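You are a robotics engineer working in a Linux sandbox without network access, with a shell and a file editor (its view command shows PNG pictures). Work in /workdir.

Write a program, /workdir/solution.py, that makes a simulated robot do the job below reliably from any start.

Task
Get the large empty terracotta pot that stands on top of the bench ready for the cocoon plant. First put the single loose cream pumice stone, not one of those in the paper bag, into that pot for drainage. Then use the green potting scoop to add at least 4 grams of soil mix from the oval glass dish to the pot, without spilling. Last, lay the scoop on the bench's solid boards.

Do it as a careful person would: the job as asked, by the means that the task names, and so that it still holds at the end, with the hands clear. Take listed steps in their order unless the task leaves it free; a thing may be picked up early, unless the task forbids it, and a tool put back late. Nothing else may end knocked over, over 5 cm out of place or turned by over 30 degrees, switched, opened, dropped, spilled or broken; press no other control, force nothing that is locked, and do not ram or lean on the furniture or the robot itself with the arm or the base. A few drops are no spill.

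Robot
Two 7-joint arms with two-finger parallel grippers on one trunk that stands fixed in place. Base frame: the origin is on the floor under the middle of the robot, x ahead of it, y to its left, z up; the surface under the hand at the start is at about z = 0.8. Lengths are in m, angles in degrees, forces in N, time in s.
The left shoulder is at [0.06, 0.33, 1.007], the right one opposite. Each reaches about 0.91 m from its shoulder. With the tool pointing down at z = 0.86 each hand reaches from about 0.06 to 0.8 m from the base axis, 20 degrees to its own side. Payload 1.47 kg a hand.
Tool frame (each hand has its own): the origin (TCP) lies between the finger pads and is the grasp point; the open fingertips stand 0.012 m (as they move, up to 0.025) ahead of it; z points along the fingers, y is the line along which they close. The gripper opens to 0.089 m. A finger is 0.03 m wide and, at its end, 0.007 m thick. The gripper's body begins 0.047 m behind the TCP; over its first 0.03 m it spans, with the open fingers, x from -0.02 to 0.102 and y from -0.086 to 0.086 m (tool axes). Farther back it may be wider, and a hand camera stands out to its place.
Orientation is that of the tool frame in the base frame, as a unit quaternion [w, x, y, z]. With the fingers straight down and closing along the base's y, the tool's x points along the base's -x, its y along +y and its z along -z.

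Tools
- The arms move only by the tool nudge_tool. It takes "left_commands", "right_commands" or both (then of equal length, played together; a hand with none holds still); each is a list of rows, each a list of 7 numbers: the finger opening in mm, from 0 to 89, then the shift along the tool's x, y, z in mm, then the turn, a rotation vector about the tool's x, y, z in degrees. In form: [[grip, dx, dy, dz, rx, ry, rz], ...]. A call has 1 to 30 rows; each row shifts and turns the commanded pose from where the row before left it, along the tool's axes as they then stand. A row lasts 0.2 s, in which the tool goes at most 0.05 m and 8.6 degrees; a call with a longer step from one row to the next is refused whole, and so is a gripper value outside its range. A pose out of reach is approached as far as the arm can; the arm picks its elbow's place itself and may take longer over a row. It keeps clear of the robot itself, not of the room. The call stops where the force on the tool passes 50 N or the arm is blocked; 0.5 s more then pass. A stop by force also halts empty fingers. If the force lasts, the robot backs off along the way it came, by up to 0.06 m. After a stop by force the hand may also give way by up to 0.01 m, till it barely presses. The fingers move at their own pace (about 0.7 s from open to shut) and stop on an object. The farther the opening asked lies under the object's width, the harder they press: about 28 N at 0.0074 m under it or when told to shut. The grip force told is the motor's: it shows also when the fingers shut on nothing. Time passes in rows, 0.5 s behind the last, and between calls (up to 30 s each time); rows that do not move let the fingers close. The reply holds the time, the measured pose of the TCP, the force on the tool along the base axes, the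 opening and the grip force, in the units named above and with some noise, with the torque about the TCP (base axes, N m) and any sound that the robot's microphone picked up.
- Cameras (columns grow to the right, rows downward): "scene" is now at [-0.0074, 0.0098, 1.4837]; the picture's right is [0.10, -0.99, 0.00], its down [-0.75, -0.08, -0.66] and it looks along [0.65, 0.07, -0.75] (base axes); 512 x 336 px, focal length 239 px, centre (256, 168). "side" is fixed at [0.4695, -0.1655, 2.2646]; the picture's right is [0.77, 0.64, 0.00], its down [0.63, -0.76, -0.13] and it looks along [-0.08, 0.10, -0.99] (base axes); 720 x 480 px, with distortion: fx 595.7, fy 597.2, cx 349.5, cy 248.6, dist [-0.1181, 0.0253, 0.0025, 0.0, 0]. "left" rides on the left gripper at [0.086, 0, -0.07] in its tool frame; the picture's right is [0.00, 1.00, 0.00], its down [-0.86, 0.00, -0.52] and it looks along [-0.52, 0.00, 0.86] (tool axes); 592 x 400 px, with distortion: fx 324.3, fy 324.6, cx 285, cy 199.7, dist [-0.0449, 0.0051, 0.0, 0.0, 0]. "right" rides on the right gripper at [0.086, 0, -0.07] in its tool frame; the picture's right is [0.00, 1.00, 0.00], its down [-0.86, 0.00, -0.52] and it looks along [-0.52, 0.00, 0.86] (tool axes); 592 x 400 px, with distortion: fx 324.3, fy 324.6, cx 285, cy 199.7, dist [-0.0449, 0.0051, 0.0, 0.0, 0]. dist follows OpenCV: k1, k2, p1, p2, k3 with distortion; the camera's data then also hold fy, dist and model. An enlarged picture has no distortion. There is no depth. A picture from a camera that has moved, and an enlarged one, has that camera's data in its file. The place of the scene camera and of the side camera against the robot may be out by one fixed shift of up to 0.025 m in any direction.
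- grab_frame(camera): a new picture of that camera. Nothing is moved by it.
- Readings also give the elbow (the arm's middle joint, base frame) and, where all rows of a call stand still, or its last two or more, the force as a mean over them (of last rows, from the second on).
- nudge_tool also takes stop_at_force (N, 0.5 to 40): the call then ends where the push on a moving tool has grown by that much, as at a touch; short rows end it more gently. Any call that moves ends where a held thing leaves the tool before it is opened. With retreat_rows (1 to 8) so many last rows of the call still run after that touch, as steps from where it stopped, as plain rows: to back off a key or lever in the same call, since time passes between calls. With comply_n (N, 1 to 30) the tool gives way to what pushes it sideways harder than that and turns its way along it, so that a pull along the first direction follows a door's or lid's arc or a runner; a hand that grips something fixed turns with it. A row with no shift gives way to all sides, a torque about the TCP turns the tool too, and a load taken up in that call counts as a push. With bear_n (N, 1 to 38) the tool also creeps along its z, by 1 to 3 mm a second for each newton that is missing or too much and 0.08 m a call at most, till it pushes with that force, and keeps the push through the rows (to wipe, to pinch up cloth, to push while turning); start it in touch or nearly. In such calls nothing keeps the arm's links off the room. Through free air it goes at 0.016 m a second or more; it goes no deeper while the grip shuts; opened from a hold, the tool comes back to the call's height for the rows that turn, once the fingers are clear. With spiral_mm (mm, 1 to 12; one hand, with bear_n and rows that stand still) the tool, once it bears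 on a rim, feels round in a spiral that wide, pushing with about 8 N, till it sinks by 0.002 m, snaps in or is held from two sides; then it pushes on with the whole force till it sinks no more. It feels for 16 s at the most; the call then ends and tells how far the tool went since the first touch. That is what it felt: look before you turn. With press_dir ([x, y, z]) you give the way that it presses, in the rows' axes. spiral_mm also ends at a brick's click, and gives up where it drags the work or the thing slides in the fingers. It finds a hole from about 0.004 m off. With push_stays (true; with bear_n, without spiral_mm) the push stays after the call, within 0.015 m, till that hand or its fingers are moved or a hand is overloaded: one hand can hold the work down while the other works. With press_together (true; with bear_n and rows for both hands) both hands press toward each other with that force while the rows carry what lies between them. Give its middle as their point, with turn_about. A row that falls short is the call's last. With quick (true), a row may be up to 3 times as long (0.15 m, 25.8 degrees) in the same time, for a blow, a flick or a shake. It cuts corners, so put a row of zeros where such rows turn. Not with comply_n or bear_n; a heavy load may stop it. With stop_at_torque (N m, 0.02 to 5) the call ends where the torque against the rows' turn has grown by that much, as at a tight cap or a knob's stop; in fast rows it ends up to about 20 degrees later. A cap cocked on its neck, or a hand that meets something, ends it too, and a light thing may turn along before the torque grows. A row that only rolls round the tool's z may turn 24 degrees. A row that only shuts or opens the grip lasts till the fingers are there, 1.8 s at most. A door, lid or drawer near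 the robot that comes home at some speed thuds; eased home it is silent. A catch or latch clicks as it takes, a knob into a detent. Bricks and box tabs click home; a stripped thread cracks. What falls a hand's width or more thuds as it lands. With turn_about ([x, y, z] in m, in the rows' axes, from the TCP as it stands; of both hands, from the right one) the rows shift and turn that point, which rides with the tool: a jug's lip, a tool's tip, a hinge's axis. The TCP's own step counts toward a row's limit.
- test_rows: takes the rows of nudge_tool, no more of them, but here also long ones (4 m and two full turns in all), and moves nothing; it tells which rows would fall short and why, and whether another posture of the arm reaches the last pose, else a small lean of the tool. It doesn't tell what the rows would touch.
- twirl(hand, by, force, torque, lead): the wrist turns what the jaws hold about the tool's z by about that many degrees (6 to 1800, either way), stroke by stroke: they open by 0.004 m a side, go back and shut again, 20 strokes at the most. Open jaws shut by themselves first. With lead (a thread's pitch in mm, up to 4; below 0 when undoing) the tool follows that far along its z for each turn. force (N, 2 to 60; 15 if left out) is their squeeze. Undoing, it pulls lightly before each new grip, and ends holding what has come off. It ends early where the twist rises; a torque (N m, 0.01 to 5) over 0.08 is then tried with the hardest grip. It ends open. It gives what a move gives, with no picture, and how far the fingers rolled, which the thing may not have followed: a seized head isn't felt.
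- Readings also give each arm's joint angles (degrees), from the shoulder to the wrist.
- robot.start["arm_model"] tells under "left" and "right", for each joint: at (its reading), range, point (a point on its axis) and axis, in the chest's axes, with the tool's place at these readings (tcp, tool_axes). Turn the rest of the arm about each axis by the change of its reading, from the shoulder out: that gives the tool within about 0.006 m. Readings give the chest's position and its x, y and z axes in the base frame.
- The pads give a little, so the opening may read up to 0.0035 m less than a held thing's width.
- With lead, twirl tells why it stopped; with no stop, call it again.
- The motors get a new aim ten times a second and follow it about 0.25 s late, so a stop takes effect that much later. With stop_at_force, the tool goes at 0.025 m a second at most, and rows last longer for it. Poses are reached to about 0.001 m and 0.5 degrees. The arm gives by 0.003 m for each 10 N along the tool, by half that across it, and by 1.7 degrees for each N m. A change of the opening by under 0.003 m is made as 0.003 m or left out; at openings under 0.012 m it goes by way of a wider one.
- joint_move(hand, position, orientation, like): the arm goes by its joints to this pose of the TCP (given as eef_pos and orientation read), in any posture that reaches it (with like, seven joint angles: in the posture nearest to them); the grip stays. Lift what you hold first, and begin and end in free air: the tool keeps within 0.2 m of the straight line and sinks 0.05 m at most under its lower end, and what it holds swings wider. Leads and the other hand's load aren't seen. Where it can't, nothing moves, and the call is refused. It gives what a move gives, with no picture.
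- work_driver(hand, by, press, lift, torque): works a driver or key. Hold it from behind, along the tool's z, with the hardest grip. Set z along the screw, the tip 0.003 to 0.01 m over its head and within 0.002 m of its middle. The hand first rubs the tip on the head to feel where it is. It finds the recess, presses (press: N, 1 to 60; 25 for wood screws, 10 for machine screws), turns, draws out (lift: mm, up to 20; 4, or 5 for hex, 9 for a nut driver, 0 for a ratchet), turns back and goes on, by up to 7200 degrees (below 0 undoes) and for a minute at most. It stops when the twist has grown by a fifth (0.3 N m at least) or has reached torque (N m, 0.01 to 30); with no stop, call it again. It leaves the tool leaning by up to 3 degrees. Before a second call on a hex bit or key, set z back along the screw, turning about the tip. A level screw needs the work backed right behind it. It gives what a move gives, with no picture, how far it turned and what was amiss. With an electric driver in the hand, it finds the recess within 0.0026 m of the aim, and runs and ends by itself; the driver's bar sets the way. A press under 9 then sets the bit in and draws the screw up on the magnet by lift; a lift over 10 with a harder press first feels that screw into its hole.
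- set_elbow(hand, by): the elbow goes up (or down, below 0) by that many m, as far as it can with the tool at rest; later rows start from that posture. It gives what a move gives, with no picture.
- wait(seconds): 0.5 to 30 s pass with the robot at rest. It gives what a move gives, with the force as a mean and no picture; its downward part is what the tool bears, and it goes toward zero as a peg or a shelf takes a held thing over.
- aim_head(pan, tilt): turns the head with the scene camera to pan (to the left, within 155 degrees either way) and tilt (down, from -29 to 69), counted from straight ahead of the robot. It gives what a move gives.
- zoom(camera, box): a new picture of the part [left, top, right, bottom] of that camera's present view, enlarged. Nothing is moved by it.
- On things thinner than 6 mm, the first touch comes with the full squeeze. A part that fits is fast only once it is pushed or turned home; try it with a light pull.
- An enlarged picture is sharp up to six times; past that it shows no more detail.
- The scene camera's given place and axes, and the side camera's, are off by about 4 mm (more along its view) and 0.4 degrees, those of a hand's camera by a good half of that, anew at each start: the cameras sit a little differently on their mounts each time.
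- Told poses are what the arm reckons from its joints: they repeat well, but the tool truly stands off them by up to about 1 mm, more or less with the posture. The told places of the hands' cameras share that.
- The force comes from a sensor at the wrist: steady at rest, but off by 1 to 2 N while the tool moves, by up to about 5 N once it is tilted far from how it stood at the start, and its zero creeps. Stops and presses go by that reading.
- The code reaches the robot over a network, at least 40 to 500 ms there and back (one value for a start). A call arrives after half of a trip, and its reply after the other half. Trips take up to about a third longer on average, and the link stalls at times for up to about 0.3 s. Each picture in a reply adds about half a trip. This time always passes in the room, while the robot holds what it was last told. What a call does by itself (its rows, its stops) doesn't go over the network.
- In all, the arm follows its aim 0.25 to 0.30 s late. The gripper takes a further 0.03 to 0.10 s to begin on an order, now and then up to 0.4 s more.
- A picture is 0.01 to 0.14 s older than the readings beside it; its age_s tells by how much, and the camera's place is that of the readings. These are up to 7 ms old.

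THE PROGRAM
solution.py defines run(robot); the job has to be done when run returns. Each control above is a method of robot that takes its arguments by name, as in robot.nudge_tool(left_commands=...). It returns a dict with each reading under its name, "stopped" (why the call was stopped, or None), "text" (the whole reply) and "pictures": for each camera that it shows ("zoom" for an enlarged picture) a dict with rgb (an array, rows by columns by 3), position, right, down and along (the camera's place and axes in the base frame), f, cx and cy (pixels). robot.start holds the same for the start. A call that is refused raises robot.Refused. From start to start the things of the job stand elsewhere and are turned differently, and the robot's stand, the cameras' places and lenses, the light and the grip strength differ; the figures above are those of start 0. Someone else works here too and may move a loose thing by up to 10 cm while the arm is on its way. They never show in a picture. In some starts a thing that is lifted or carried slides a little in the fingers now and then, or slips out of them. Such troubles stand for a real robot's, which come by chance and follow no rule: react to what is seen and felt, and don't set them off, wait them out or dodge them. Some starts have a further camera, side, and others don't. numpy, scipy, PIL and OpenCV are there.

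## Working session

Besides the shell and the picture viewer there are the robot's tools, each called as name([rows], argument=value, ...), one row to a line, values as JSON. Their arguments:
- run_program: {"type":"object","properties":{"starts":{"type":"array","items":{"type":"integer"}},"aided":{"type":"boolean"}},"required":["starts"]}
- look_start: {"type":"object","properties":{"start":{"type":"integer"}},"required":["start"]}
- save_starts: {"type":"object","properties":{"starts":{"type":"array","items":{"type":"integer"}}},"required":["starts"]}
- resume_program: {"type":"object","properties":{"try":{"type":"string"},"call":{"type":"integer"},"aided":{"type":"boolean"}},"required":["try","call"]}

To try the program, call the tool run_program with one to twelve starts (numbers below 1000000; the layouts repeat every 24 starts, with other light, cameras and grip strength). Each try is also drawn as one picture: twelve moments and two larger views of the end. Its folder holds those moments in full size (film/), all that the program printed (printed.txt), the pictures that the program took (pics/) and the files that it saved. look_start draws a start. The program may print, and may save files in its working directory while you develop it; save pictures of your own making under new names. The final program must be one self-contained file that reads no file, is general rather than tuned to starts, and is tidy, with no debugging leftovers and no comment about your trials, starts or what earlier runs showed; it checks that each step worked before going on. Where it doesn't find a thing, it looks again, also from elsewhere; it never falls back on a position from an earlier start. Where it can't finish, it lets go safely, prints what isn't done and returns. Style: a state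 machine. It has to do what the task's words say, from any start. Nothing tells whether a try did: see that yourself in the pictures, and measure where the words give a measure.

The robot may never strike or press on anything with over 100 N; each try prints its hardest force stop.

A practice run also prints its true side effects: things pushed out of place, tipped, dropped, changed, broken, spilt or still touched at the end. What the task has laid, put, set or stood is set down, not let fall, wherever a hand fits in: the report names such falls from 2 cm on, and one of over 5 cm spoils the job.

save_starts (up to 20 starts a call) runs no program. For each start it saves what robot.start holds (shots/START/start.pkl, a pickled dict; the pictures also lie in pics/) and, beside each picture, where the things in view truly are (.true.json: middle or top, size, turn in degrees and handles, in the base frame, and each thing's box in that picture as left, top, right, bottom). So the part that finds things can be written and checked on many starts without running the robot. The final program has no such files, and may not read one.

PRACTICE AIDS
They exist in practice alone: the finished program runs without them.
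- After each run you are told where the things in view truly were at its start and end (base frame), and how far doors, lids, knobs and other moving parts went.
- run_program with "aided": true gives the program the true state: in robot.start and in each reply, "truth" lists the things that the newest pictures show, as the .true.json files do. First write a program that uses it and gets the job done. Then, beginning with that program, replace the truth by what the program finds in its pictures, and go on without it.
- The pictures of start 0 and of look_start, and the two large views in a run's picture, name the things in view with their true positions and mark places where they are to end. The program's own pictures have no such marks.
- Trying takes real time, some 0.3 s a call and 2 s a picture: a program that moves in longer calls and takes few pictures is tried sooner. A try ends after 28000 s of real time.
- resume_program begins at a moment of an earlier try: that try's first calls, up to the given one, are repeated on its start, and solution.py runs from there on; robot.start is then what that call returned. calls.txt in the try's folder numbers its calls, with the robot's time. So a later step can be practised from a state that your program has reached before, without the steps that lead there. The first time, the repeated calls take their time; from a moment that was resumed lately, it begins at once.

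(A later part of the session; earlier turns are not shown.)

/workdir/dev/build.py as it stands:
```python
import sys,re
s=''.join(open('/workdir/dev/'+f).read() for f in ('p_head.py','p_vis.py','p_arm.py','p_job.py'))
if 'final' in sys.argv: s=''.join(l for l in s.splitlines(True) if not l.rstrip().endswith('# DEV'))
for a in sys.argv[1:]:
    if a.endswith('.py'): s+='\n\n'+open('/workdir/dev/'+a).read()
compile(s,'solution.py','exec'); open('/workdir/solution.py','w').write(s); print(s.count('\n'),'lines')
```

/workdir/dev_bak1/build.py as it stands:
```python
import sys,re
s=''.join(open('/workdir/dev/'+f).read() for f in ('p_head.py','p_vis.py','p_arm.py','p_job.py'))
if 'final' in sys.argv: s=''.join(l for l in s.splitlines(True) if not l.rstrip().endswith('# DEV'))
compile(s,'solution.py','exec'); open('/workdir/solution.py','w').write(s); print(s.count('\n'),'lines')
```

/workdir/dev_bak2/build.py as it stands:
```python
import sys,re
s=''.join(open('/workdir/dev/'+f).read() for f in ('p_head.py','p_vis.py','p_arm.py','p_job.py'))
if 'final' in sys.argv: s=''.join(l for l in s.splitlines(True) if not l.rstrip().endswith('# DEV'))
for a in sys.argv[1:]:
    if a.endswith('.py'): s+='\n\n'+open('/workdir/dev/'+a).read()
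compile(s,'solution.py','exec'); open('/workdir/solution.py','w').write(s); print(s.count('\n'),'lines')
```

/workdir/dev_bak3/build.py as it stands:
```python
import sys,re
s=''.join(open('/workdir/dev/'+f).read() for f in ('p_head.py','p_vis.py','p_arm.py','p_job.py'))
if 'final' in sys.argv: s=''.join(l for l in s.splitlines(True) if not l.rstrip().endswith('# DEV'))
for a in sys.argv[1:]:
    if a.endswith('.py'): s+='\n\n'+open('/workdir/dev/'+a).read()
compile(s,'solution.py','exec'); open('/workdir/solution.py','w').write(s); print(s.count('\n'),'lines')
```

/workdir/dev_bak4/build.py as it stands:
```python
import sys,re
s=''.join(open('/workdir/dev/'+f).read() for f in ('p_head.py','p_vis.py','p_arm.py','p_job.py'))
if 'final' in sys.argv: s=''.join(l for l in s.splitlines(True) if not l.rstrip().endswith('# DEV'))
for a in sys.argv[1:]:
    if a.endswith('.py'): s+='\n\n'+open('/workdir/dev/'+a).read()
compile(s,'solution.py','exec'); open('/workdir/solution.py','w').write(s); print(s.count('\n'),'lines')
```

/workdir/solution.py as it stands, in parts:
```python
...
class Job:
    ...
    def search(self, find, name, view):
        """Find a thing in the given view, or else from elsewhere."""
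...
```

run_program(starts=[348,349,350,351,352,353,354,355,356,357,358,359])

```text
start 348: the program ran to its end; ended at 155 s after 85 calls; force stops 0; side effects: none; picture: runs/034_start348/film.png
truly, at the start (base frame, m): pumice stone middle [0.409, 0.459, 0.811], turned 68.0 degrees; large terracotta pot middle [0.4, -0.1, 0.849], turned -90.0 degrees; green potting scoop middle [0.454, -0.341, 0.804], turned 82.0 degrees; oval glass dish middle [0.39, 0.15, 0.826], turned -90.0 degrees; potting bench top [0.46, 0.1, 0.8], turned -90.0 degrees; cocoon plant leaf middle [0.528, 0.022, 0.805], turned 40.0 degrees; cocoon plant leaf middle [0.583, 0.091, 0.805], turned -70.0 degrees; sprung prong of the tweezer spoon middle [0.565, 0.311, 0.805], turned to -0.0 degrees (shut 0.0, open 15.0); cream glazed pot middle [0.575, -0.285, 0.858], turned -90.0 degrees; shrivelled leaf middle [0.543, -0.132, 0.803], turned -55.0 degrees; tool drawer middle [0.416, 0.1, 0.705], slid to 0.0 (shut 0.0, open 0.32); tweezer spoon middle [0.581, 0.335, 0.805], turned 70.0 degrees; cocoon plant leaf middle [0.572, -0.053, 0.805], turned -140.0 degrees
truly, at the end (base frame, m): pumice stone middle [0.401, -0.104, 0.817], turned 7.0 degrees; large terracotta pot middle [0.4, -0.1, 0.849], turned -90.0 degrees; green potting scoop middle [0.425, -0.402, 0.804], turned 60.0 degrees; oval glass dish middle [0.39, 0.15, 0.826], turned -90.0 degrees; potting bench top [0.46, 0.1, 0.8], turned -90.0 degrees; lid middle [0.6, 0.655, 0.894], turned -90.0 degrees; pebble cup middle [0.575, -0.445, 0.838], turned -90.0 degrees; fertiliser jar middle [0.6, 0.655, 0.849], turned -90.0 degrees; fertiliser saucer middle [0.625, 0.49, 0.809], turned -90.0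 degrees; cream glazed pot middle [0.575, -0.285, 0.858], turned -90.0 degrees; pot saucer middle [0.575, -0.66, 0.81], turned -90.0 degrees; tweezer spoon middle [0.581, 0.335, 0.805], turned 70.0 degrees; sprung prong of the tweezer spoon middle [0.565, 0.311, 0.805], turned to -0.0 degrees (shut 0.0, open 15.0); moisture meter middle [0.675, -0.618, 0.813], turned -90.0 degrees
truly, parts that move: sprung prong of the tweezer spoon turns from 0 (shut) to 15 (open) degrees: -0 at the start, -0 to -0 on the way, -0 at the end; tool drawer slides from 0 (shut) to 320 (open) mm: 0 at the start, 0 to 0 on the way, 0 at the end; label drawer slides from 0 (shut) to 320 (open) mm: 0 at the start, 0 to 0 on the way, 0 at the end; kitchen scale tare button slides from 0 (shut) to 2 (open) mm: -0 at the start, -0 to -0 on the way, -0 at the end; cloth drawer slides from 0 (shut) to 320 (open) mm: 0 at the start, 0 to 0 on the way, 0 at the end; meter needle turns from -48 (shut) to 48 (open) degrees: -46 at the start, -46 to -46 on the way, -46 at the end
soil area 39.6 poured 12.9 {'survey': 2}
Done: the stone and the soil mix are in the pot, and the scoop lies on the bench.

start 349: the program ran to its end; ended at 159 s after 85 calls; force stops 0; side effects: none; picture: runs/034_start349/film.png
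truly, at the start (base frame, m): pumice stone middle [0.453, 0.336, 0.811], turned 171.0 degrees; large terracotta pot middle [0.339, -0.154, 0.849], turned -16.0 degrees; green potting scoop middle [0.353, -0.384, 0.804], turned 108.0 degrees; oval glass dish middle [0.39, 0.1, 0.826], turned -90.0 degrees; potting bench top [0.46, 0.05, 0.8], turned -90.0 degrees; cocoon plant leaf middle [0.528, -0.028, 0.805], turned 40.0 degrees; cocoon plant leaf middle [0.583, 0.041, 0.805], turned -70.0 degrees; sprung prong of the tweezer spoon middle [0.565, 0.261, 0.805], turned to -0.0 degrees (shut 0.0, open 15.0); cocoon plant leaf middle [0.572, -0.103, 0.805], turned -140.0 degrees; cream glazed pot middle [0.575, -0.335, 0.858], turned -90.0 degrees; shrivelled leaf middle [0.543, -0.182, 0.803], turned -55.0 degrees; tool drawer middle [0.416, 0.05, 0.705], slid to 0.0 (shut 0.0, open 0.32); tweezer spoon middle [0.581, 0.285, 0.805], turned 70.0 degrees
truly, at the end (base frame, m): pumice stone middle [0.344, -0.155, 0.818], turned 109.0 degrees; large terracotta pot middle [0.339, -0.154, 0.849], turned -16.0 degrees; green potting scoop middle [0.355, -0.384, 0.804], turned 60.0 degrees; oval glass dish middle [0.39, 0.1, 0.826], turned -90.0 degrees; potting bench top [0.46, 0.05, 0.8], turned -90.0 degrees; lid middle [0.6, 0.605, 0.894], turned -90.0 degrees; pebble cup middle [0.575, -0.495, 0.838], turned -90.0 degrees; fertiliser jar middle [0.6, 0.605, 0.849], turned -90.0 degrees; cream glazed pot middle [0.575, -0.335, 0.858], turned -90.0 degrees; fertiliser saucer middle [0.625, 0.44, 0.809], turned -90.0 degrees; kitchen scale tare button middle [0.509, 0.74, 0.819], slid to -0.0 (shut 0.0, open 0.002); moisture meter middle [0.675, -0.668, 0.813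], turned -90.0 degrees; tweezer spoon middle [0.581, 0.285, 0.805], turned 70.0 degrees; pot saucer middle [0.575, -0.71, 0.81], turned -90.0 degrees; sprung prong of the tweezer spoon middle [0.565, 0.261, 0.805], turned to -0.0 degrees (shut 0.0, open 15.0)
truly, parts that move: sprung prong of the tweezer spoon turns from 0 (shut) to 15 (open) degrees: -0 at the start, -0 to -0 on the way, -0 at the end; tool drawer slides from 0 (shut) to 320 (open) mm: 0 at the start, 0 to 0 on the way, 0 at the end; kitchen scale tare button slides from 0 (shut) to 2 (open) mm: -0 at the start, -0 to -0 on the way, -0 at the end; label drawer slides from 0 (shut) to 320 (open) mm: 0 at the start, 0 to 0 on the way, 0 at the end; cloth drawer slides from 0 (shut) to 320 (open) mm: 0 at the start, 0 to 0 on the way, 0 at the end
soil area 35.4 poured 13.8 {'survey': 2}
Done: the stone and the soil mix are in the pot, and the scoop lies on the bench.

start 350: the program ran to its end; ended at 161 s after 85 calls; force stops 0; side effects: none; picture: runs/034_start350/film.png
truly, at the start (base frame, m): pumice stone middle [0.295, 0.269, 0.811], turned -150.0 degrees; large terracotta pot middle [0.467, -0.144, 0.849], turned -172.0 degrees; green potting scoop middle [0.333, -0.361, 0.804], turned 126.0 degrees; oval glass dish middle [0.44, 0.1, 0.826], turned -90.0 degrees; potting bench top [0.51, 0.05, 0.8], turned -90.0 degrees
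truly, at the end (base frame, m): pumice stone middle [0.495, -0.131, 0.816], turned -4.0 degrees; large terracotta pot middle [0.467, -0.144, 0.849], turned -172.0 degrees; green potting scoop middle [0.381, -0.359, 0.804], turned 60.0 degrees; oval glass dish middle [0.44, 0.1, 0.826], turned -90.0 degrees; potting bench top [0.51, 0.05, 0.8], turned -90.0 degrees; lid middle [0.65, 0.605, 0.894], turned -90.0 degrees; pebble cup middle [0.625, -0.495, 0.838], turned -90.0 degrees; fertiliser jar middle [0.65, 0.605, 0.849], turned -90.0 degrees; cream glazed pot middle [0.625, -0.335, 0.858], turned -90.0 degrees; fertiliser saucer middle [0.675, 0.44, 0.809], turned -90.0 degrees; kitchen scale tare button middle [0.559, 0.74, 0.819], slid to -0.0 (shut 0.0, open 0.002)
truly, parts that move: kitchen scale tare button slides from 0 (shut) to 2 (open) mm: -0 at the start, -0 to -0 on the way, -0 at the end; tool drawer slides from 0 (shut) to 320 (open) mm: 0 at the start, 0 to 0 on the way, 0 at the end; sprung prong of the tweezer spoon turns from 0 (shut) to 15 (open) degrees: -0 at the start, -0 to -0 on the way, -0 at the end; label drawer slides from 0 (shut) to 320 (open) mm: 0 at the start, 0 to 0 on the way, 0 at the end; cloth drawer slides from 0 (shut) to 320 (open) mm: 0 at the start, 0 to 0 on the way, 0 at the end
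soil area 27.8 poured 11.4 {'survey': 2}
Done: the stone and the soil mix are in the pot, and the scoop lies on the bench.

start 351: the program ran to its end; ended at 151 s after 85 calls; force stops 0; side effects: none; picture: runs/034_start351/film.png
truly, at the start (base frame, m): pumice stone middle [0.344, 0.489, 0.811], turned 114.0 degrees; large terracotta pot middle [0.367, -0.191, 0.849], turned -164.0 degrees; green potting scoop middle [0.377, -0.441, 0.804], turned 141.0 degrees; oval glass dish middle [0.39, 0.1, 0.826], turned -90.0 degrees; potting bench top [0.46, 0.05, 0.8], turned -90.0 degrees; shrivelled leaf middle [0.543, -0.182, 0.803], turned -55.0 degrees; cream glazed pot middle [0.575, -0.335, 0.858], turned -90.0 degrees; cocoon plant leaf middle [0.572, -0.103, 0.805], turned -140.0 degrees; cocoon plant leaf middle [0.528, -0.028, 0.805], turned 40.0 degrees; cocoon plant leaf middle [0.583, 0.041, 0.805], turned -70.0 degrees
truly, at the end (base frame, m): pumice stone middle [0.343, -0.184, 0.816], turned 69.0 degrees; large terracotta pot middle [0.367, -0.191, 0.849], turned -164.0 degrees; green potting scoop middle [0.384, -0.44, 0.804], turned 60.0 degrees; oval glass dish middle [0.39, 0.1, 0.826], turned -90.0 degrees; potting bench top [0.46, 0.05, 0.8], turned -90.0 degrees; lid middle [0.6, 0.605, 0.894], turned -90.0 degrees; pebble cup middle [0.575, -0.495, 0.838], turned -90.0 degrees; fertiliser jar middle [0.6, 0.605, 0.849], turned -90.0 degrees; cream glazed pot middle [0.575, -0.335, 0.858], turned -90.0 degrees; fertiliser saucer middle [0.625, 0.44, 0.809], turned -90.0 degrees; kitchen scale tare button middle [0.509, 0.74, 0.819], slid to -0.0 (shut 0.0, open 0.002); moisture meter middle [0.675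, -0.668, 0.813], turned -90.0 degrees; tweezer spoon middle [0.581, 0.285, 0.805], turned 70.0 degrees; pot saucer middle [0.575, -0.71, 0.81], turned -90.0 degrees; sprung prong of the tweezer spoon middle [0.565, 0.261, 0.805], turned to -0.0 degrees (shut 0.0, open 15.0)
truly, parts that move: sprung prong of the tweezer spoon turns from 0 (shut) to 15 (open) degrees: -0 at the start, -0 to -0 on the way, -0 at the end; kitchen scale tare button slides from 0 (shut) to 2 (open) mm: -0 at the start, -0 to -0 on the way, -0 at the end; label drawer slides from 0 (shut) to 320 (open) mm: 0 at the start, 0 to 0 on the way, 0 at the end; tool drawer slides from 0 (shut) to 320 (open) mm: 0 at the start, 0 to 0 on the way, 0 at the end; cloth drawer slides from 0 (shut) to 320 (open) mm: 0 at the start, 0 to 0 on the way, 0 at the end
soil area 32.9 poured 14.4 {'survey': 2}
Done: the stone and the soil mix are in the pot, and the scoop lies on the bench.

start 352: the program ran to its end; ended at 258 s after 130 calls; force stops 0; side effects: none; picture: runs/034_start352/film.png
truly, at the start (base frame, m): pumice stone middle [0.569, 0.399, 0.811], turned -92.0 degrees; large terracotta pot middle [0.375, -0.146, 0.849], turned 30.0 degrees; green potting scoop middle [0.396, -0.35, 0.804], turned 40.0 degrees; oval glass dish middle [0.44, 0.15, 0.826], turned -90.0 degrees; potting bench top [0.51, 0.1, 0.8], turned -90.0 degrees; cocoon plant leaf middle [0.578, 0.022, 0.805], turned 40.0 degrees; cocoon plant leaf middle [0.633, 0.091, 0.805], turned -70.0 degrees; tool drawer middle [0.466, 0.1, 0.705], slid to 0.0 (shut 0.0, open 0.32); cocoon plant leaf middle [0.622, -0.053, 0.805], turned -140.0 degrees; shrivelled leaf middle [0.593, -0.132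, 0.803], turned -55.0 degrees; cream glazed pot middle [0.625, -0.285, 0.858], turned -90.0 degrees; sprung prong of the tweezer spoon middle [0.615, 0.311, 0.805], turned to -0.0 degrees (shut 0.0, open 15.0)
truly, at the end (base frame, m): pumice stone middle [0.368, -0.156, 0.818], turned 49.0 degrees; large terracotta pot middle [0.375, -0.146, 0.849], turned 30.0 degrees; green potting scoop middle [0.458, -0.379, 0.804], turned 61.0 degrees; oval glass dish middle [0.44, 0.15, 0.826], turned -90.0 degrees; potting bench top [0.51, 0.1, 0.8], turned -90.0 degrees; lid middle [0.65, 0.655, 0.894], turned -90.0 degrees; pebble cup middle [0.625, -0.445, 0.838], turned -90.0 degrees; fertiliser jar middle [0.65, 0.655, 0.849], turned -90.0 degrees; cream glazed pot middle [0.625, -0.285, 0.858], turned -90.0 degrees; fertiliser saucer middle [0.675, 0.49, 0.809], turned -90.0 degrees; pot saucer middle [0.625, -0.66, 0.81], turned -90.0 degrees; tweezer spoon middle [0.631, 0.335, 0.805], turned 70.0 degrees; sprung prong of the tweezer spoon middle [0.615, 0.311, 0.805], turned to -0.0 degrees (shut 0.0, open 15.0)
truly, parts that move: tool drawer slides from 0 (shut) to 320 (open) mm: 0 at the start, 0 to 0 on the way, 0 at the end; sprung prong of the tweezer spoon turns from 0 (shut) to 15 (open) degrees: -0 at the start, -0 to -0 on the way, -0 at the end; label drawer slides from 0 (shut) to 320 (open) mm: 0 at the start, 0 to 0 on the way, 0 at the end; cloth drawer slides from 0 (shut) to 320 (open) mm: 0 at the start, 0 to 0 on the way, 0 at the end; kitchen scale tare button slides from 0 (shut) to 2 (open) mm: -0 at the start, -0 to -0 on the way, -0 at the end
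place_stone: the left hand lost what it held
pick_stone: the stone is not where it seemed to be
pick_stone: the stone is not where it seemed to be
soil area 30.8 poured 15.8 {'survey': 6, 'find_stone': 4, 'pick_stone': 4, 'place_stone': 2, 'recover': 3, 'check_stone': 2}
Done: the stone and the soil mix are in the pot, and the scoop lies on the bench.

start 353: the program ran to its end; ended at 165 s after 86 calls; force stops 0; side effects: none; picture: runs/034_start353/film.png
truly, at the start (base frame, m): pumice stone middle [0.237, 0.481, 0.811], turned 87.0 degrees; large terracotta pot middle [0.34, -0.113, 0.849], turned 61.0 degrees; green potting scoop middle [0.456, -0.363, 0.804], turned -78.0 degrees; oval glass dish middle [0.39, 0.15, 0.826], turned -90.0 degrees; potting bench top [0.46, 0.1, 0.8], turned -90.0 degrees; cocoon plant leaf middle [0.528, 0.022, 0.805], turned 40.0 degrees; cocoon plant leaf middle [0.583, 0.091, 0.805], turned -70.0 degrees; cocoon plant leaf middle [0.572, -0.053, 0.805], turned -140.0 degrees; tool drawer middle [0.416, 0.1, 0.705], slid to 0.0 (shut 0.0, open 0.32); sprung prong of the tweezer spoon middle [0.565, 0.311, 0.805], turned to -0.0 degrees (shut 0.0, open 15.0); shrivelled leaf middle [0.543, -0.132, 0.803], turned -55.0 degrees; cream glazed pot middle [0.575, -0.285, 0.858], turned -90.0 degrees; tweezer spoon middle [0.581, 0.335, 0.805], turned 70.0 degrees
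truly, at the end (base frame, m): pumice stone middle [0.325, -0.107, 0.818], turned 87.0 degrees; large terracotta pot middle [0.34, -0.113, 0.849], turned 61.0 degrees; green potting scoop middle [0.437, -0.365, 0.804], turned 90.0 degrees; oval glass dish middle [0.39, 0.15, 0.826], turned -90.0 degrees; potting bench top [0.46, 0.1, 0.8], turned -90.0 degrees; lid middle [0.6, 0.655, 0.894], turned -90.0 degrees; pebble cup middle [0.575, -0.445, 0.838], turned -90.0 degrees; fertiliser jar middle [0.6, 0.655, 0.849], turned -90.0 degrees; fertiliser saucer middle [0.625, 0.49, 0.809], turned -90.0 degrees; cream glazed pot middle [0.575, -0.285, 0.858], turned -90.0 degrees; tweezer spoon middle [0.581, 0.335, 0.805], turned 70.0 degrees; pot saucer middle [0.575, -0.66, 0.81], turned -90.0 degrees; sprung prong of the tweezer spoon middle [0.565, 0.311, 0.805], turned to -0.0 degrees (shut 0.0, open 15.0); moisture meter middle [0.675, -0.618, 0.813], turned -90.0 degrees
truly, parts that move: tool drawer slides from 0 (shut) to 320 (open) mm: 0 at the start, 0 to 0 on the way, 0 at the end; sprung prong of the tweezer spoon turns from 0 (shut) to 15 (open) degrees: -0 at the start, -0 to -0 on the way, -0 at the end; label drawer slides from 0 (shut) to 320 (open) mm: 0 at the start, 0 to 0 on the way, 0 at the end; kitchen scale tare button slides from 0 (shut) to 2 (open) mm: -0 at the start, -0 to -0 on the way, -0 at the end; cloth drawer slides from 0 (shut) to 320 (open) mm: 0 at the start, 0 to 0 on the way, 0 at the end
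soil area 31.0 poured 12.0 {'survey': 2}
Done: the stone and the soil mix are in the pot, and the scoop lies on the bench.

start 354: the program ran to its end; ended at 165 s after 95 calls; force stops 0; side effects: none; picture: runs/034_start354/film.png
truly, at the start (base frame, m): pumice stone middle [0.512, 0.345, 0.811], turned 18.0 degrees; large terracotta pot middle [0.312, -0.162, 0.849], turned 148.0 degrees; green potting scoop middle [0.421, -0.35, 0.804], turned -53.0 degrees; oval glass dish middle [0.39, 0.1, 0.826], turned -90.0 degrees; potting bench top [0.46, 0.05, 0.8], turned -90.0 degrees; cocoon plant leaf middle [0.528, -0.028, 0.805], turned 40.0 degrees; cocoon plant leaf middle [0.583, 0.041, 0.805], turned -70.0 degrees; shrivelled leaf middle [0.543, -0.182, 0.803], turned -55.0 degrees; sprung prong of the tweezer spoon middle [0.565, 0.261, 0.805], turned to -0.0 degrees (shut 0.0, open 15.0); cream glazed pot middle [0.575, -0.335, 0.858], turned -90.0 degrees; tool drawer middle [0.416, 0.05, 0.705], slid to 0.0 (shut 0.0, open 0.32); cocoon plant leaf middle [0.572, -0.103, 0.805], turned -140.0 degrees; tweezer spoon middle [0.581, 0.285, 0.805], turned 70.0 degrees
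truly, at the end (base frame, m): pumice stone middle [0.319, -0.155, 0.818], turned 18.0 degrees; large terracotta pot middle [0.312, -0.162, 0.849], turned 148.0 degrees; green potting scoop middle [0.419, -0.344, 0.804], turned 60.0 degrees; oval glass dish middle [0.39, 0.1, 0.826], turned -90.0 degrees; potting bench top [0.46, 0.05, 0.8], turned -90.0 degrees; lid middle [0.6, 0.605, 0.894], turned -90.0 degrees; pebble cup middle [0.575, -0.495, 0.838], turned -90.0 degrees; fertiliser jar middle [0.6, 0.605, 0.849], turned -90.0 degrees; cream glazed pot middle [0.575, -0.335, 0.858], turned -90.0 degrees; fertiliser saucer middle [0.625, 0.44, 0.809], turned -90.0 degrees; kitchen scale tare button middle [0.509, 0.74, 0.819], slid to -0.0 (shut 0.0, open 0.002); moisture meter middle [0.675, -0.668, 0.813], turned -90.0 degrees; tweezer spoon middle [0.581, 0.285, 0.805], turned 70.0 degrees; pot saucer middle [0.575, -0.71, 0.81], turned -90.0 degrees; sprung prong of the tweezer spoon middle [0.565, 0.261, 0.805], turned to -0.0 degrees (shut 0.0, open 15.0)
truly, parts that move: sprung prong of the tweezer spoon turns from 0 (shut) to 15 (open) degrees: -0 at the start, -0 to -0 on the way, -0 at the end; tool drawer slides from 0 (shut) to 320 (open) mm: 0 at the start, 0 to 0 on the way, 0 at the end; kitchen scale tare button slides from 0 (shut) to 2 (open) mm: -0 at the start, -0 to -0 on the way, -0 at the end; label drawer slides from 0 (shut) to 320 (open) mm: 0 at the start, 0 to 0 on the way, 0 at the end; cloth drawer slides from 0 (shut) to 320 (open) mm: 0 at the start, 0 to 0 on the way, 0 at the end
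soil area 35.5 poured 16.7 {'survey': 2}
Done: the stone and the soil mix are in the pot, and the scoop lies on the bench.

start 355: the program ran to its end; ended at 138 s after 85 calls; force stops 0; side effects: none; picture: runs/034_start355/film.png
truly, at the start (base frame, m): pumice stone middle [0.259, 0.318, 0.811], turned 108.0 degrees; large terracotta pot middle [0.431, -0.169, 0.849], turned -178.0 degrees; green potting scoop middle [0.414, -0.433, 0.804], turned 106.0 degrees; oval glass dish middle [0.346, 0.112, 0.826], turned 101.0 degrees; potting bench top [0.46, 0.05, 0.8], turned -90.0 degrees; cocoon plant leaf middle [0.528, -0.028, 0.805], turned 40.0 degrees; cocoon plant leaf middle [0.583, 0.041, 0.805], turned -70.0 degrees; sprung prong of the tweezer spoon middle [0.565, 0.261, 0.805], turned to -0.0 degrees (shut 0.0, open 15.0); cocoon plant leaf middle [0.572, -0.103, 0.805], turned -140.0 degrees; cream glazed pot middle [0.575, -0.335, 0.858], turned -90.0 degrees; shrivelled leaf middle [0.543, -0.182, 0.803], turned -55.0 degrees; tool drawer middle [0.416, 0.05, 0.705], slid to 0.0 (shut 0.0, open 0.32); tweezer spoon middle [0.581, 0.285, 0.805], turned 70.0 degrees
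truly, at the end (base frame, m): pumice stone middle [0.446, -0.17, 0.818], turned 100.0 degrees; large terracotta pot middle [0.431, -0.169, 0.849], turned -178.0 degrees; green potting scoop middle [0.402, -0.433, 0.804], turned 60.0 degrees; oval glass dish middle [0.346, 0.112, 0.826], turned 101.0 degrees; potting bench top [0.46, 0.05, 0.8], turned -90.0 degrees; lid middle [0.6, 0.605, 0.894], turned -90.0 degrees; pebble cup middle [0.575, -0.495, 0.838], turned -90.0 degrees; fertiliser jar middle [0.6, 0.605, 0.849], turned -90.0 degrees; cream glazed pot middle [0.575, -0.335, 0.858], turned -90.0 degrees; fertiliser saucer middle [0.625, 0.44, 0.809], turned -90.0 degrees; kitchen scale tare button middle [0.509, 0.74, 0.819], slid to -0.0 (shut 0.0, open 0.002); moisture meter middle [0.675, -0.668, 0.813], turned -90.0 degrees; tweezer spoon middle [0.581, 0.285, 0.805], turned 70.0 degrees; pot saucer middle [0.575, -0.71, 0.81], turned -90.0 degrees; sprung prong of the tweezer spoon middle [0.565, 0.261, 0.805], turned to -0.0 degrees (shut 0.0, open 15.0)
truly, parts that move: sprung prong of the tweezer spoon turns from 0 (shut) to 15 (open) degrees: -0 at the start, -0 to -0 on the way, -0 at the end; tool drawer slides from 0 (shut) to 320 (open) mm: 0 at the start, 0 to 0 on the way, 0 at the end; kitchen scale tare button slides from 0 (shut) to 2 (open) mm: -0 at the start, -0 to -0 on the way, -0 at the end; label drawer slides from 0 (shut) to 320 (open) mm: 0 at the start, 0 to 0 on the way, 0 at the end; cloth drawer slides from 0 (shut) to 320 (open) mm: 0 at the start, 0 to 0 on the way, 0 at the end
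soil area 32.7 poured 16.5 {'survey': 2}
Done: the stone and the soil mix are in the pot, and the scoop lies on the bench.

start 356: the program ran to its end; ended at 158 s after 85 calls; force stops 0; side effects: none; picture: runs/034_start356/film.png
truly, at the start (base frame, m): pumice stone middle [0.292, 0.507, 0.811], turned 119.0 degrees; large terracotta pot middle [0.295, -0.152, 0.849], turned 178.0 degrees; green potting scoop middle [0.344, -0.291, 0.804], turned -12.0 degrees; oval glass dish middle [0.39, 0.1, 0.826], turned -90.0 degrees; potting bench top [0.46, 0.05, 0.8], turned -90.0 degrees; shrivelled leaf middle [0.543, -0.182, 0.803], turned -55.0 degrees; cream glazed pot middle [0.575, -0.335, 0.858], turned -90.0 degrees; cocoon plant leaf middle [0.572, -0.103, 0.805], turned -140.0 degrees; cocoon plant leaf middle [0.528, -0.028, 0.805], turned 40.0 degrees
truly, at the end (base frame, m): pumice stone middle [0.306, -0.179, 0.815], turned 53.0 degrees; large terracotta pot middle [0.295, -0.152, 0.849], turned 178.0 degrees; green potting scoop middle [0.359, -0.301, 0.804], turned 60.0 degrees; oval glass dish middle [0.39, 0.1, 0.826], turned -90.0 degrees; potting bench top [0.46, 0.05, 0.8], turned -90.0 degrees; lid middle [0.6, 0.605, 0.894], turned -90.0 degrees; pebble cup middle [0.575, -0.495, 0.838], turned -90.0 degrees; fertiliser jar middle [0.6, 0.605, 0.849], turned -90.0 degrees; cream glazed pot middle [0.575, -0.335, 0.858], turned -90.0 degrees; fertiliser saucer middle [0.625, 0.44, 0.809], turned -90.0 degrees; kitchen scale tare button middle [0.509, 0.74, 0.819], slid to -0.0 (shut 0.0, open 0.002); moisture meter middle [0.675, -0.668, 0.813], turned -90.0 degrees; pot saucer middle [0.575, -0.71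, 0.81], turned -90.0 degrees; tweezer spoon middle [0.581, 0.285, 0.805], turned 70.0 degrees; sprung prong of the tweezer spoon middle [0.565, 0.261, 0.805], turned to -0.0 degrees (shut 0.0, open 15.0)
truly, parts that move: kitchen scale tare button slides from 0 (shut) to 2 (open) mm: -0 at the start, -0 to -0 on the way, -0 at the end; sprung prong of the tweezer spoon turns from 0 (shut) to 15 (open) degrees: -0 at the start, -0 to -0 on the way, -0 at the end; label drawer slides from 0 (shut) to 320 (open) mm: 0 at the start, 0 to 0 on the way, 0 at the end; tool drawer slides from 0 (shut) to 320 (open) mm: 0 at the start, 0 to 0 on the way, 0 at the end; cloth drawer slides from 0 (shut) to 320 (open) mm: 0 at the start, 0 to 0 on the way, 0 at the end
soil area 37.2 poured 13.2 {'survey': 2}
Done: the stone and the soil mix are in the pot, and the scoop lies on the bench.

start 357: the program ran to its end; ended at 145 s after 85 calls; force stops 0; side effects: none; picture: runs/034_start357/film.png
truly, at the start (base frame, m): pumice stone middle [0.301, 0.503, 0.811], turned 88.0 degrees; large terracotta pot middle [0.409, -0.197, 0.849], turned 39.0 degrees; green potting scoop middle [0.286, -0.397, 0.804], turned 57.0 degrees; oval glass dish middle [0.353, 0.151, 0.826], turned -93.0 degrees; potting bench top [0.46, 0.05, 0.8], turned -90.0 degrees; cocoon plant leaf middle [0.528, -0.028, 0.805], turned 40.0 degrees; cocoon plant leaf middle [0.583, 0.041, 0.805], turned -70.0 degrees; sprung prong of the tweezer spoon middle [0.565, 0.261, 0.805], turned to -0.0 degrees (shut 0.0, open 15.0); shrivelled leaf middle [0.543, -0.182, 0.803], turned -55.0 degrees; cream glazed pot middle [0.575, -0.335, 0.858], turned -90.0 degrees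; cocoon plant leaf middle [0.572, -0.103, 0.805], turned -140.0 degrees; tool drawer middle [0.416, 0.05, 0.705], slid to 0.0 (shut 0.0, open 0.32); tweezer spoon middle [0.581, 0.285, 0.805], turned 70.0 degrees
truly, at the end (base frame, m): pumice stone middle [0.387, -0.216, 0.815], turned -123.0 degrees; large terracotta pot middle [0.409, -0.197, 0.849], turned 39.0 degrees; green potting scoop middle [0.299, -0.394, 0.804], turned 90.0 degrees; oval glass dish middle [0.353, 0.151, 0.826], turned -93.0 degrees; lid middle [0.6, 0.605, 0.894], turned -90.0 degrees; pebble cup middle [0.575, -0.495, 0.838], turned -90.0 degrees; fertiliser jar middle [0.6, 0.605, 0.849], turned -90.0 degrees; cream glazed pot middle [0.575, -0.335, 0.858], turned -90.0 degrees; fertiliser saucer middle [0.625, 0.44, 0.809], turned -90.0 degrees; kitchen scale tare button middle [0.509, 0.74, 0.819], slid to -0.0 (shut 0.0, open 0.002); moisture meter middle [0.675, -0.668, 0.813], turned -90.0 degrees; tweezer spoon middle [0.581, 0.285, 0.805], turned 70.0 degrees; pot saucer middle [0.575, -0.71, 0.81], turned -90.0 degrees; sprung prong of the tweezer spoon middle [0.565, 0.261, 0.805], turned to -0.0 degrees (shut 0.0, open 15.0)
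truly, parts that move: sprung prong of the tweezer spoon turns from 0 (shut) to 15 (open) degrees: -0 at the start, -0 to -0 on the way, -0 at the end; tool drawer slides from 0 (shut) to 320 (open) mm: 0 at the start, 0 to 0 on the way, 0 at the end; kitchen scale tare button slides from 0 (shut) to 2 (open) mm: -0 at the start, -0 to -0 on the way, -0 at the end; label drawer slides from 0 (shut) to 320 (open) mm: 0 at the start, 0 to 0 on the way, 0 at the end; cloth drawer slides from 0 (shut) to 320 (open) mm: 0 at the start, 0 to 0 on the way, 0 at the end
soil area 34.7 poured 15.6 {'survey': 2}
Done: the stone and the soil mix are in the pot, and the scoop lies on the bench.

start 358: the program ran to its end; ended at 170 s after 94 calls; force stops 0; side effects: none; picture: runs/034_start358/film.png
truly, at the start (base frame, m): pumice stone middle [0.521, 0.513, 0.811], turned 36.0 degrees; large terracotta pot middle [0.4, -0.15, 0.849], turned -90.0 degrees; green potting scoop middle [0.321, -0.328, 0.804], turned -20.0 degrees; oval glass dish middle [0.39, 0.1, 0.826], turned -90.0 degrees; potting bench top [0.46, 0.05, 0.8], turned -90.0 degrees; shrivelled leaf middle [0.543, -0.182, 0.803], turned -55.0 degrees; cream glazed pot middle [0.575, -0.335, 0.858], turned -90.0 degrees; cocoon plant leaf middle [0.528, -0.028, 0.805], turned 40.0 degrees; cocoon plant leaf middle [0.572, -0.103, 0.805], turned -140.0 degrees; sprung prong of the tweezer spoon middle [0.565, 0.261, 0.805], turned to -0.0 degrees (shut 0.0, open 15.0); cocoon plant leaf middle [0.583, 0.041, 0.805], turned -70.0 degrees
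truly, at the end (base frame, m): pumice stone middle [0.407, -0.165, 0.818], turned -153.0 degrees; large terracotta pot middle [0.4, -0.15, 0.849], turned -90.0 degrees; green potting scoop middle [0.323, -0.375, 0.804], turned 60.0 degrees; oval glass dish middle [0.39, 0.1, 0.826], turned -90.0 degrees; potting bench top [0.46, 0.05, 0.8], turned -90.0 degrees; lid middle [0.6, 0.605, 0.894], turned -90.0 degrees; pebble cup middle [0.575, -0.495, 0.838], turned -90.0 degrees; fertiliser jar middle [0.6, 0.605, 0.849], turned -90.0 degrees; cream glazed pot middle [0.575, -0.335, 0.858], turned -90.0 degrees; fertiliser saucer middle [0.625, 0.44, 0.809], turned -90.0 degrees; kitchen scale tare button middle [0.509, 0.74, 0.819], slid to -0.0 (shut 0.0, open 0.002); moisture meter middle [0.675, -0.668, 0.813], turned -90.0 degrees; tweezer spoon middle [0.581, 0.285, 0.805], turned 70.0 degrees; pot saucer middle [0.575, -0.71, 0.81], turned -90.0 degrees; sprung prong of the tweezer spoon middle [0.565, 0.261, 0.805], turned to -0.0 degrees (shut 0.0, open 15.0)
truly, parts that move: sprung prong of the tweezer spoon turns from 0 (shut) to 15 (open) degrees: -0 at the start, -0 to -0 on the way, -0 at the end; kitchen scale tare button slides from 0 (shut) to 2 (open) mm: -0 at the start, -0 to -0 on the way, -0 at the end; tool drawer slides from 0 (shut) to 320 (open) mm: 0 at the start, 0 to 0 on the way, 0 at the end; label drawer slides from 0 (shut) to 320 (open) mm: 0 at the start, 0 to 0 on the way, 0 at the end; cloth drawer slides from 0 (shut) to 320 (open) mm: 0 at the start, 0 to 0 on the way, 0 at the end
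pick_stone: the stone is not where it seemed to be
soil area 28.3 poured 12.2 {'survey': 3, 'find_stone': 2, 'pick_stone': 2}
Done: the stone and the soil mix are in the pot, and the scoop lies on the bench.

start 359: the program ran to its end; ended at 194 s after 95 calls; force stops 0; side effects: none; picture: runs/034_start359/film.png
truly, at the start (base frame, m): pumice stone middle [0.463, 0.383, 0.811], turned 78.0 degrees; large terracotta pot middle [0.361, -0.157, 0.849], turned 166.0 degrees; green potting scoop middle [0.346, -0.367, 0.804], turned 33.0 degrees; oval glass dish middle [0.44, 0.1, 0.826], turned -90.0 degrees; potting bench top [0.51, 0.05, 0.8], turned -90.0 degrees; cocoon plant leaf middle [0.578, -0.028, 0.805], turned 40.0 degrees; cocoon plant leaf middle [0.633, 0.041, 0.805], turned -70.0 degrees; sprung prong of the tweezer spoon middle [0.615, 0.261, 0.805], turned to -0.0 degrees (shut 0.0, open 15.0); tool drawer middle [0.466, 0.05, 0.705], slid to 0.0 (shut 0.0, open 0.32)
truly, at the end (base frame, m): pumice stone middle [0.328, -0.157, 0.816], turned 173.0 degrees; large terracotta pot middle [0.361, -0.157, 0.849], turned 166.0 degrees; green potting scoop middle [0.392, -0.426, 0.804], turned 60.0 degrees; oval glass dish middle [0.44, 0.1, 0.826], turned -90.0 degrees; potting bench top [0.51, 0.05, 0.8], turned -90.0 degrees; lid middle [0.65, 0.605, 0.894], turned -90.0 degrees; pebble cup middle [0.625, -0.495, 0.838], turned -90.0 degrees; fertiliser jar middle [0.65, 0.605, 0.849], turned -90.0 degrees; cream glazed pot middle [0.625, -0.335, 0.858], turned -90.0 degrees; fertiliser saucer middle [0.675, 0.44, 0.809], turned -90.0 degrees; kitchen scale tare button middle [0.559, 0.74, 0.819], slid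 to -0.0 (shut 0.0, open 0.002)
truly, parts that move: sprung prong of the tweezer spoon turns from 0 (shut) to 15 (open) degrees: -0 at the start, -0 to -0 on the way, -0 at the end; tool drawer slides from 0 (shut) to 320 (open) mm: 0 at the start, 0 to 0 on the way, 0 at the end; kitchen scale tare button slides from 0 (shut) to 2 (open) mm: -0 at the start, -0 to -0 on the way, -0 at the end; label drawer slides from 0 (shut) to 320 (open) mm: 0 at the start, 0 to 0 on the way, 0 at the end; cloth drawer slides from 0 (shut) to 320 (open) mm: 0 at the start, 0 to 0 on the way, 0 at the end
soil area 38.2 poured 14.4 {'survey': 2}
Done: the stone and the soil mix are in the pot, and the scoop lies on the bench.
```

```bash
cd /workdir/runs; grep -c "carry fell" 034_*/log.txt | cut -d: -f2 | tr '\n' ' '; echo; sed -n '/== place_stone/,/== pick_scoop/p' 034_start352/log.txt | grep -v "^dish\|^scoop\|^pot\|joint t" | sed -E 's/ F \(.*//' | cut -c1-150 | head -70; echo; sed -n '/== find_stone/,/== place_stone/p' 034_start358/log.txt | grep -v "^dish\|^scoop\|^pot\|joint t" | sed -E 's/ F \(.*//' | cut -c1-150 | head -40; ls 034_start358/pics | head -20
```

```text
0 0 0 0 0 0 0 0 0 0 0 0 
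== place_stone 39.5
  nudge t 44.3 left (0.3893 -0.1044 0.9659) w 0.003
!! the left hand lost what it held
== recover 44.3
  nudge t 46.1 left (0.3893 -0.1045 0.9659) w 0.0888
== survey 46.1
  nudge t 47.8 left (0.3891 -0.1041 1.049) w 0.0888
== check_stone 50.7
  nudge t 54.9 left (0.44 0.4998 1.16) w 0.0888
  nudge t 58.5 left (0.3468 -0.1024 1.021) w 0.0888
stone area 0
== survey 58.5
  nudge t 61.2 left (0.3468 -0.1029 1.05) w 0.0888
== find_stone 64.4
stones (0.474 (0.631 0.6376)) (0.4216 (0.6314 0.6382)) (0.3165 (0.4916 0.314))
== pick_stone 64.4
  nudge t 70.3 left (0.4397 0.5005 1.16) w 0.0548
  nudge t 73.9 left (0.6246 0.6348 0.9897) w 0.0548
stones (0.2373 (0.6444 0.55)) (0.2094 (0.644 0.5512)) (0.1042 (0.6569 0.5123))
!! the stone is not where it seemed to be
== recover 73.9
  nudge t 76.2 left (0.6246 0.6347 0.9895) w 0.0888
== survey 76.2
  nudge t 77.9 left (0.6242 0.6355 1.049) w 0.0888
== find_stone 79.7
stones (0.5091 (0.6306 0.6376)) (0.32 (0.4907 0.3144)) (0.283 (0.3762 0.2415))
stones (0.4779 (0.6341 0.0894)) (0.4607 (0.4503 -0.0856)) (0.4537 (0.45 -0.0855))
== pick_stone 79.7
  nudge t 86.3 left (0.4399 0.4997 1.16) w 0.0548
  nudge t 92 left (0.633 0.0832 0.9892) w 0.0548
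stones (0.304 (0.7664 0.0353)) (0.3038 (0.7635 0.0411)) (0.302 (0.6329 0.0916))
!! the stone is not where it seemed to be
== recover 92
  nudge t 94.5 left (0.6332 0.0833 0.9892) w 0.0888
== survey 94.5
  nudge t 96.2 left (0.6327 0.0828 1.05) w 0.0888
== find_stone 98.8
stones (0.5176 (0.6309 0.6375)) (0.5067 (0.6309 0.6385)) (0.301 (0.4908 0.3141))
stones (0.4867 (0.6343 0.0893)) (0.4424 (0.4503 -0.0856)) (0.4228 (0.4502 -0.0853))
== pick_stone 98.8
  nudge t 105 left (0.4396 0.4998 1.161) w 0.0548
  nudge t 110.2 left (0.4505 -0.085 0.9863) w 0.0548
stones (0.5252 (0.4456 -0.0868)) (0.4532 (0.4461 -0.0864)) (0.2307 (0.3497 -0.2021))
  nudge t 112.8 left (0.4452 -0.0865 0.9009) w 0.0548
stones (0.5094 (0.4465 -0.088)) (0.5006 (0.4466 -0.0878)) (0.2397 (0.3208 -0.2059))
  nudge t 115 left (0.4467 -0.0885 0.8675) w 0.0548
  nudge t 118.3 left (0.4468 -0.0874 0.8259) w 0.0548
  nudge t 120.1 left (0.4467 -0.0875 0.8265) w 0.0274
  nudge t 121.7 left (0.4462 -0.0874 0.8465) w 0.0274
inward (0.02 0 0)
  nudge t 124 left (0.4665 -0.0871 0.97) w 0.0274
== place_stone 124
  nudge t 128.1 left (0.3751 -0.1445 0.9643) w 0.0274
  nudge t 130.3 left (0.3741 -0.147 0.9341) w 0.0274
  nudge t 134.9 left (0.3744 -0.1469 0.8635) w 0.0274
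  nudge t 136.5 left (0.3746 -0.147 0.8639) w 0.034
  nudge t 138.3 left (0.3748 -0.1466 0.9629) w 0.034
== check_stone 138.3
  nudge t 139.6 left (0.3751 -0.1471 0.9814) w 0.034
  nudge t 141.2 left (0.3751 -0.1471 0.9812) w 0.0888
  nudge t 142.8 left (0.3744 -0.1463 1.05) w 0.0888
  nudge t 146.2 left (0.3466 -0.1051 1.02) w 0.0888
stone area 6.562
== survey 146.2
  nudge t 148.9 left (0.3468 -0.105 1.05) w 0.0888
== pick_scoop 151.1

== find_stone 13.7
stones (0.659 (0.5833 0.6004)) (0.4881 (0.526 0.5238)) (0.4881 (0.526 0.5238))
== pick_stone 13.7
  nudge t 18.2 left (0.4398 0.4996 1.16) w 0.0548
  nudge t 21.3 left (0.5776 0.5998 0.991) w 0.0548
stones (0.1764 (0.502 0.7303)) (0.1631 (0.502 0.7303)) (0.1295 (0.5969 0.4993))
!! the stone is not where it seemed to be
== recover 21.3
  nudge t 23.3 left (0.5774 0.5993 0.99) w 0.0888
== survey 23.3
  nudge t 24.8 left (0.5777 0.5995 1.05) w 0.0888
== find_stone 26.6
stones (0.5187 (0.5262 0.5236)) (0.5187 (0.5262 0.5236)) (0.4183 (0.5783 0.6073))
== pick_stone 26.6
  nudge t 30.7 left (0.4403 0.4995 1.16) w 0.0548
  nudge t 34.9 left (0.5229 0.5311 0.991) w 0.0548
stones (0.9376 (0.5199 0.5163)) (0.9356 (0.5199 0.5163)) (0.283 (0.6167 0.5777))
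  nudge t 36.8 left (0.5168 0.5244 0.9045) w 0.0548
stones (0.6882 (0.5198 0.5151)) (0.6882 (0.5198 0.5151)) (0.2772 (0.5811 0.3854))
  nudge t 38.6 left (0.5156 0.523 0.8702) w 0.0548
  nudge t 41.5 left (0.5167 0.5233 0.8309) w 0.0548
  nudge t 43 left (0.517 0.5235 0.8308) w 0.0275
  nudge t 44.4 left (0.5172 0.5234 0.8508) w 0.0275
inward (0 0 0)
  nudge t 46.4 left (0.5168 0.5235 0.9744) w 0.0275
== place_stone 46.4
000_left.json
000_left.png
000_right.json
000_right.png
000_scene.json
000_scene.png
000_side.json
000_side.png
005_scene.json
005_scene.png
007_right.json
007_right.png
010_scene.json
010_scene.png
011_zoom.json
011_zoom.png
016_left.json
016_left.png
021_scene.json
021_scene.png
```

```bash
cd /workdir; rm -rf dev_bak5; cp -r dev dev_bak5; cd dev; python - <<'EOF'
s=open('build.py').read()
s=s.replace("if not l.rstrip().endswith('# DEV'))\n","if not l.rstrip().endswith('# DEV')); s=re.sub(r'\\n{4,}','\\n\\n\\n',s)\n")
open('build.py','w').write(s)
EOF
python build.py final; python - <<'EOF'
import ast,re,collections
s=open('/workdir/solution.py').read()
L=s.split('\n')
print('long',[(i+1,len(l)) for i,l in enumerate(L) if len(l)>120])
print('trail',[i+1 for i,l in enumerate(L) if l!=l.rstrip()])
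for i,l in enumerate(L):
    if re.match(r'(def|class) ',l):
        k=0
        while L[i-1-k]=='' : k+=1
        if k!=2 and not L[i-1-k].startswith('# ---'): print('blank',i+1,k,l)
    if l.startswith('# ---'):
        k=0
        while L[i-1-k]=='' : k+=1
        if k!=2: print('section',i+1,k)
words=collections.Counter(re.findall(r'[A-Za-z_]\w*',s))
t=ast.parse(s)
names=set()
for n in ast.walk(t):
    if isinstance(n,(ast.FunctionDef,ast.ClassDef)): names.add(n.name)
    if isinstance(n,ast.Name) and isinstance(n.ctx,ast.Store): names.add(n.id)
    if isinstance(n,ast.Attribute) and isinstance(n.ctx,ast.Store): names.add(n.attr)
    if isinstance(n,ast.alias): names.add(n.asname or n.name)
print('once',[n for n in names if words[n]<2])
# unused locals / args
for f in ast.walk(t):
    if isinstance(f,ast.FunctionDef):
        st={n.id for n in ast.walk(f) if isinstance(n,ast.Name) and isinstance(n.ctx,ast.Store)}|{a.arg for a in f.args.args}
        ld={n.id for n in ast.walk(f) if isinstance(n,ast.Name) and isinstance(n.ctx,ast.Load)}
        u=st-ld-{'_','self'}
        if u: print('unused',f.name,u)
print([l for l in L if re.search(r'\blog\(|open\(|imwrite|truth|DEV|start \d|trial',l)])
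print([l.strip() for l in L if 'print(' in l])
EOF
grep -n "#" /workdir/solution.py | grep -v "# ---"
```

```text
1238 lines
long []
trail []
once ['__matmul__']
['        r, g, b = np.log(cv2.GaussianBlur(rgb, (0, 0), blur) + 5.0).transpose(2, 0, 1)']
['print(f"{name}: {setback}")', 'print("Done: the stone and the soil mix are in the pot, and the scoop lies on the bench.")', 'print(f"give_up: {setback}")', 'print(f"Not done: {\'; \'.join(missing)}.")']
19:# The bench, and the part of it that is searched.
24:# The stone, the pot (its profile gives heights and outer radii) and the dish with the soil.
25:STONE_MIDDLE = 0.011  # over what it lies on
31:# The scoop. Its frame lies at the middle of its length: x toward the bowl's tip, z out of the bowl.
36:GREEN = 0.16  # the least Tones.green of its paint
37:# How far a guess at its pose may be out: along its x, y and z, and about them.
41:# Points of a hand, in its tool's frame, and openings of the fingers.
46:# How things are held and carried.
47:SCOOP_GRASP, SCOOP_LEANS = -0.003, (26, 19, 12, 4)  # to dig: the fingertips' x on the scoop, the hand's lean
49:SCOOP_HEADING = 120.0  # while digging and pouring
50:TRAVEL_Z = 1.05  # of an empty hand
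51:CARRY_Z = 0.955  # of a held thing: just over all that stands on the boards
52:STROKES = [(0.823, 0.0), (0.82, 0.025), (0.82, -0.025)]  # through the soil: the tip's z, and how far aside
54:# The stone and the soil are measured by the area that they cover (square metres).
56:EMPTY = 0.3e-4  # of the scoop's bowl: less than one grain
57:ENOUGH = 11e-4  # of the scoop's bowl: about 8 g
58:ENOUGH_IN_POT = 20e-4  # of the pot's floor: over 5 g
60:# How often a state may be entered before the job is given up.
286:    arcs = (np.arange(0, 36, 2)[:, None] + np.arange(28)) % 36  # a part of the ground may lie off the bench
497:        between = self._wide_parts(plain | covered) & ~far  # farther off, the things may hide the foot of clutter
778:        self.hold = None  # the scoop's pose in the right hand's frame
1194:        with suppress(Setback):  # an odd grasp may hide the scoop; the touch tells enough then
```

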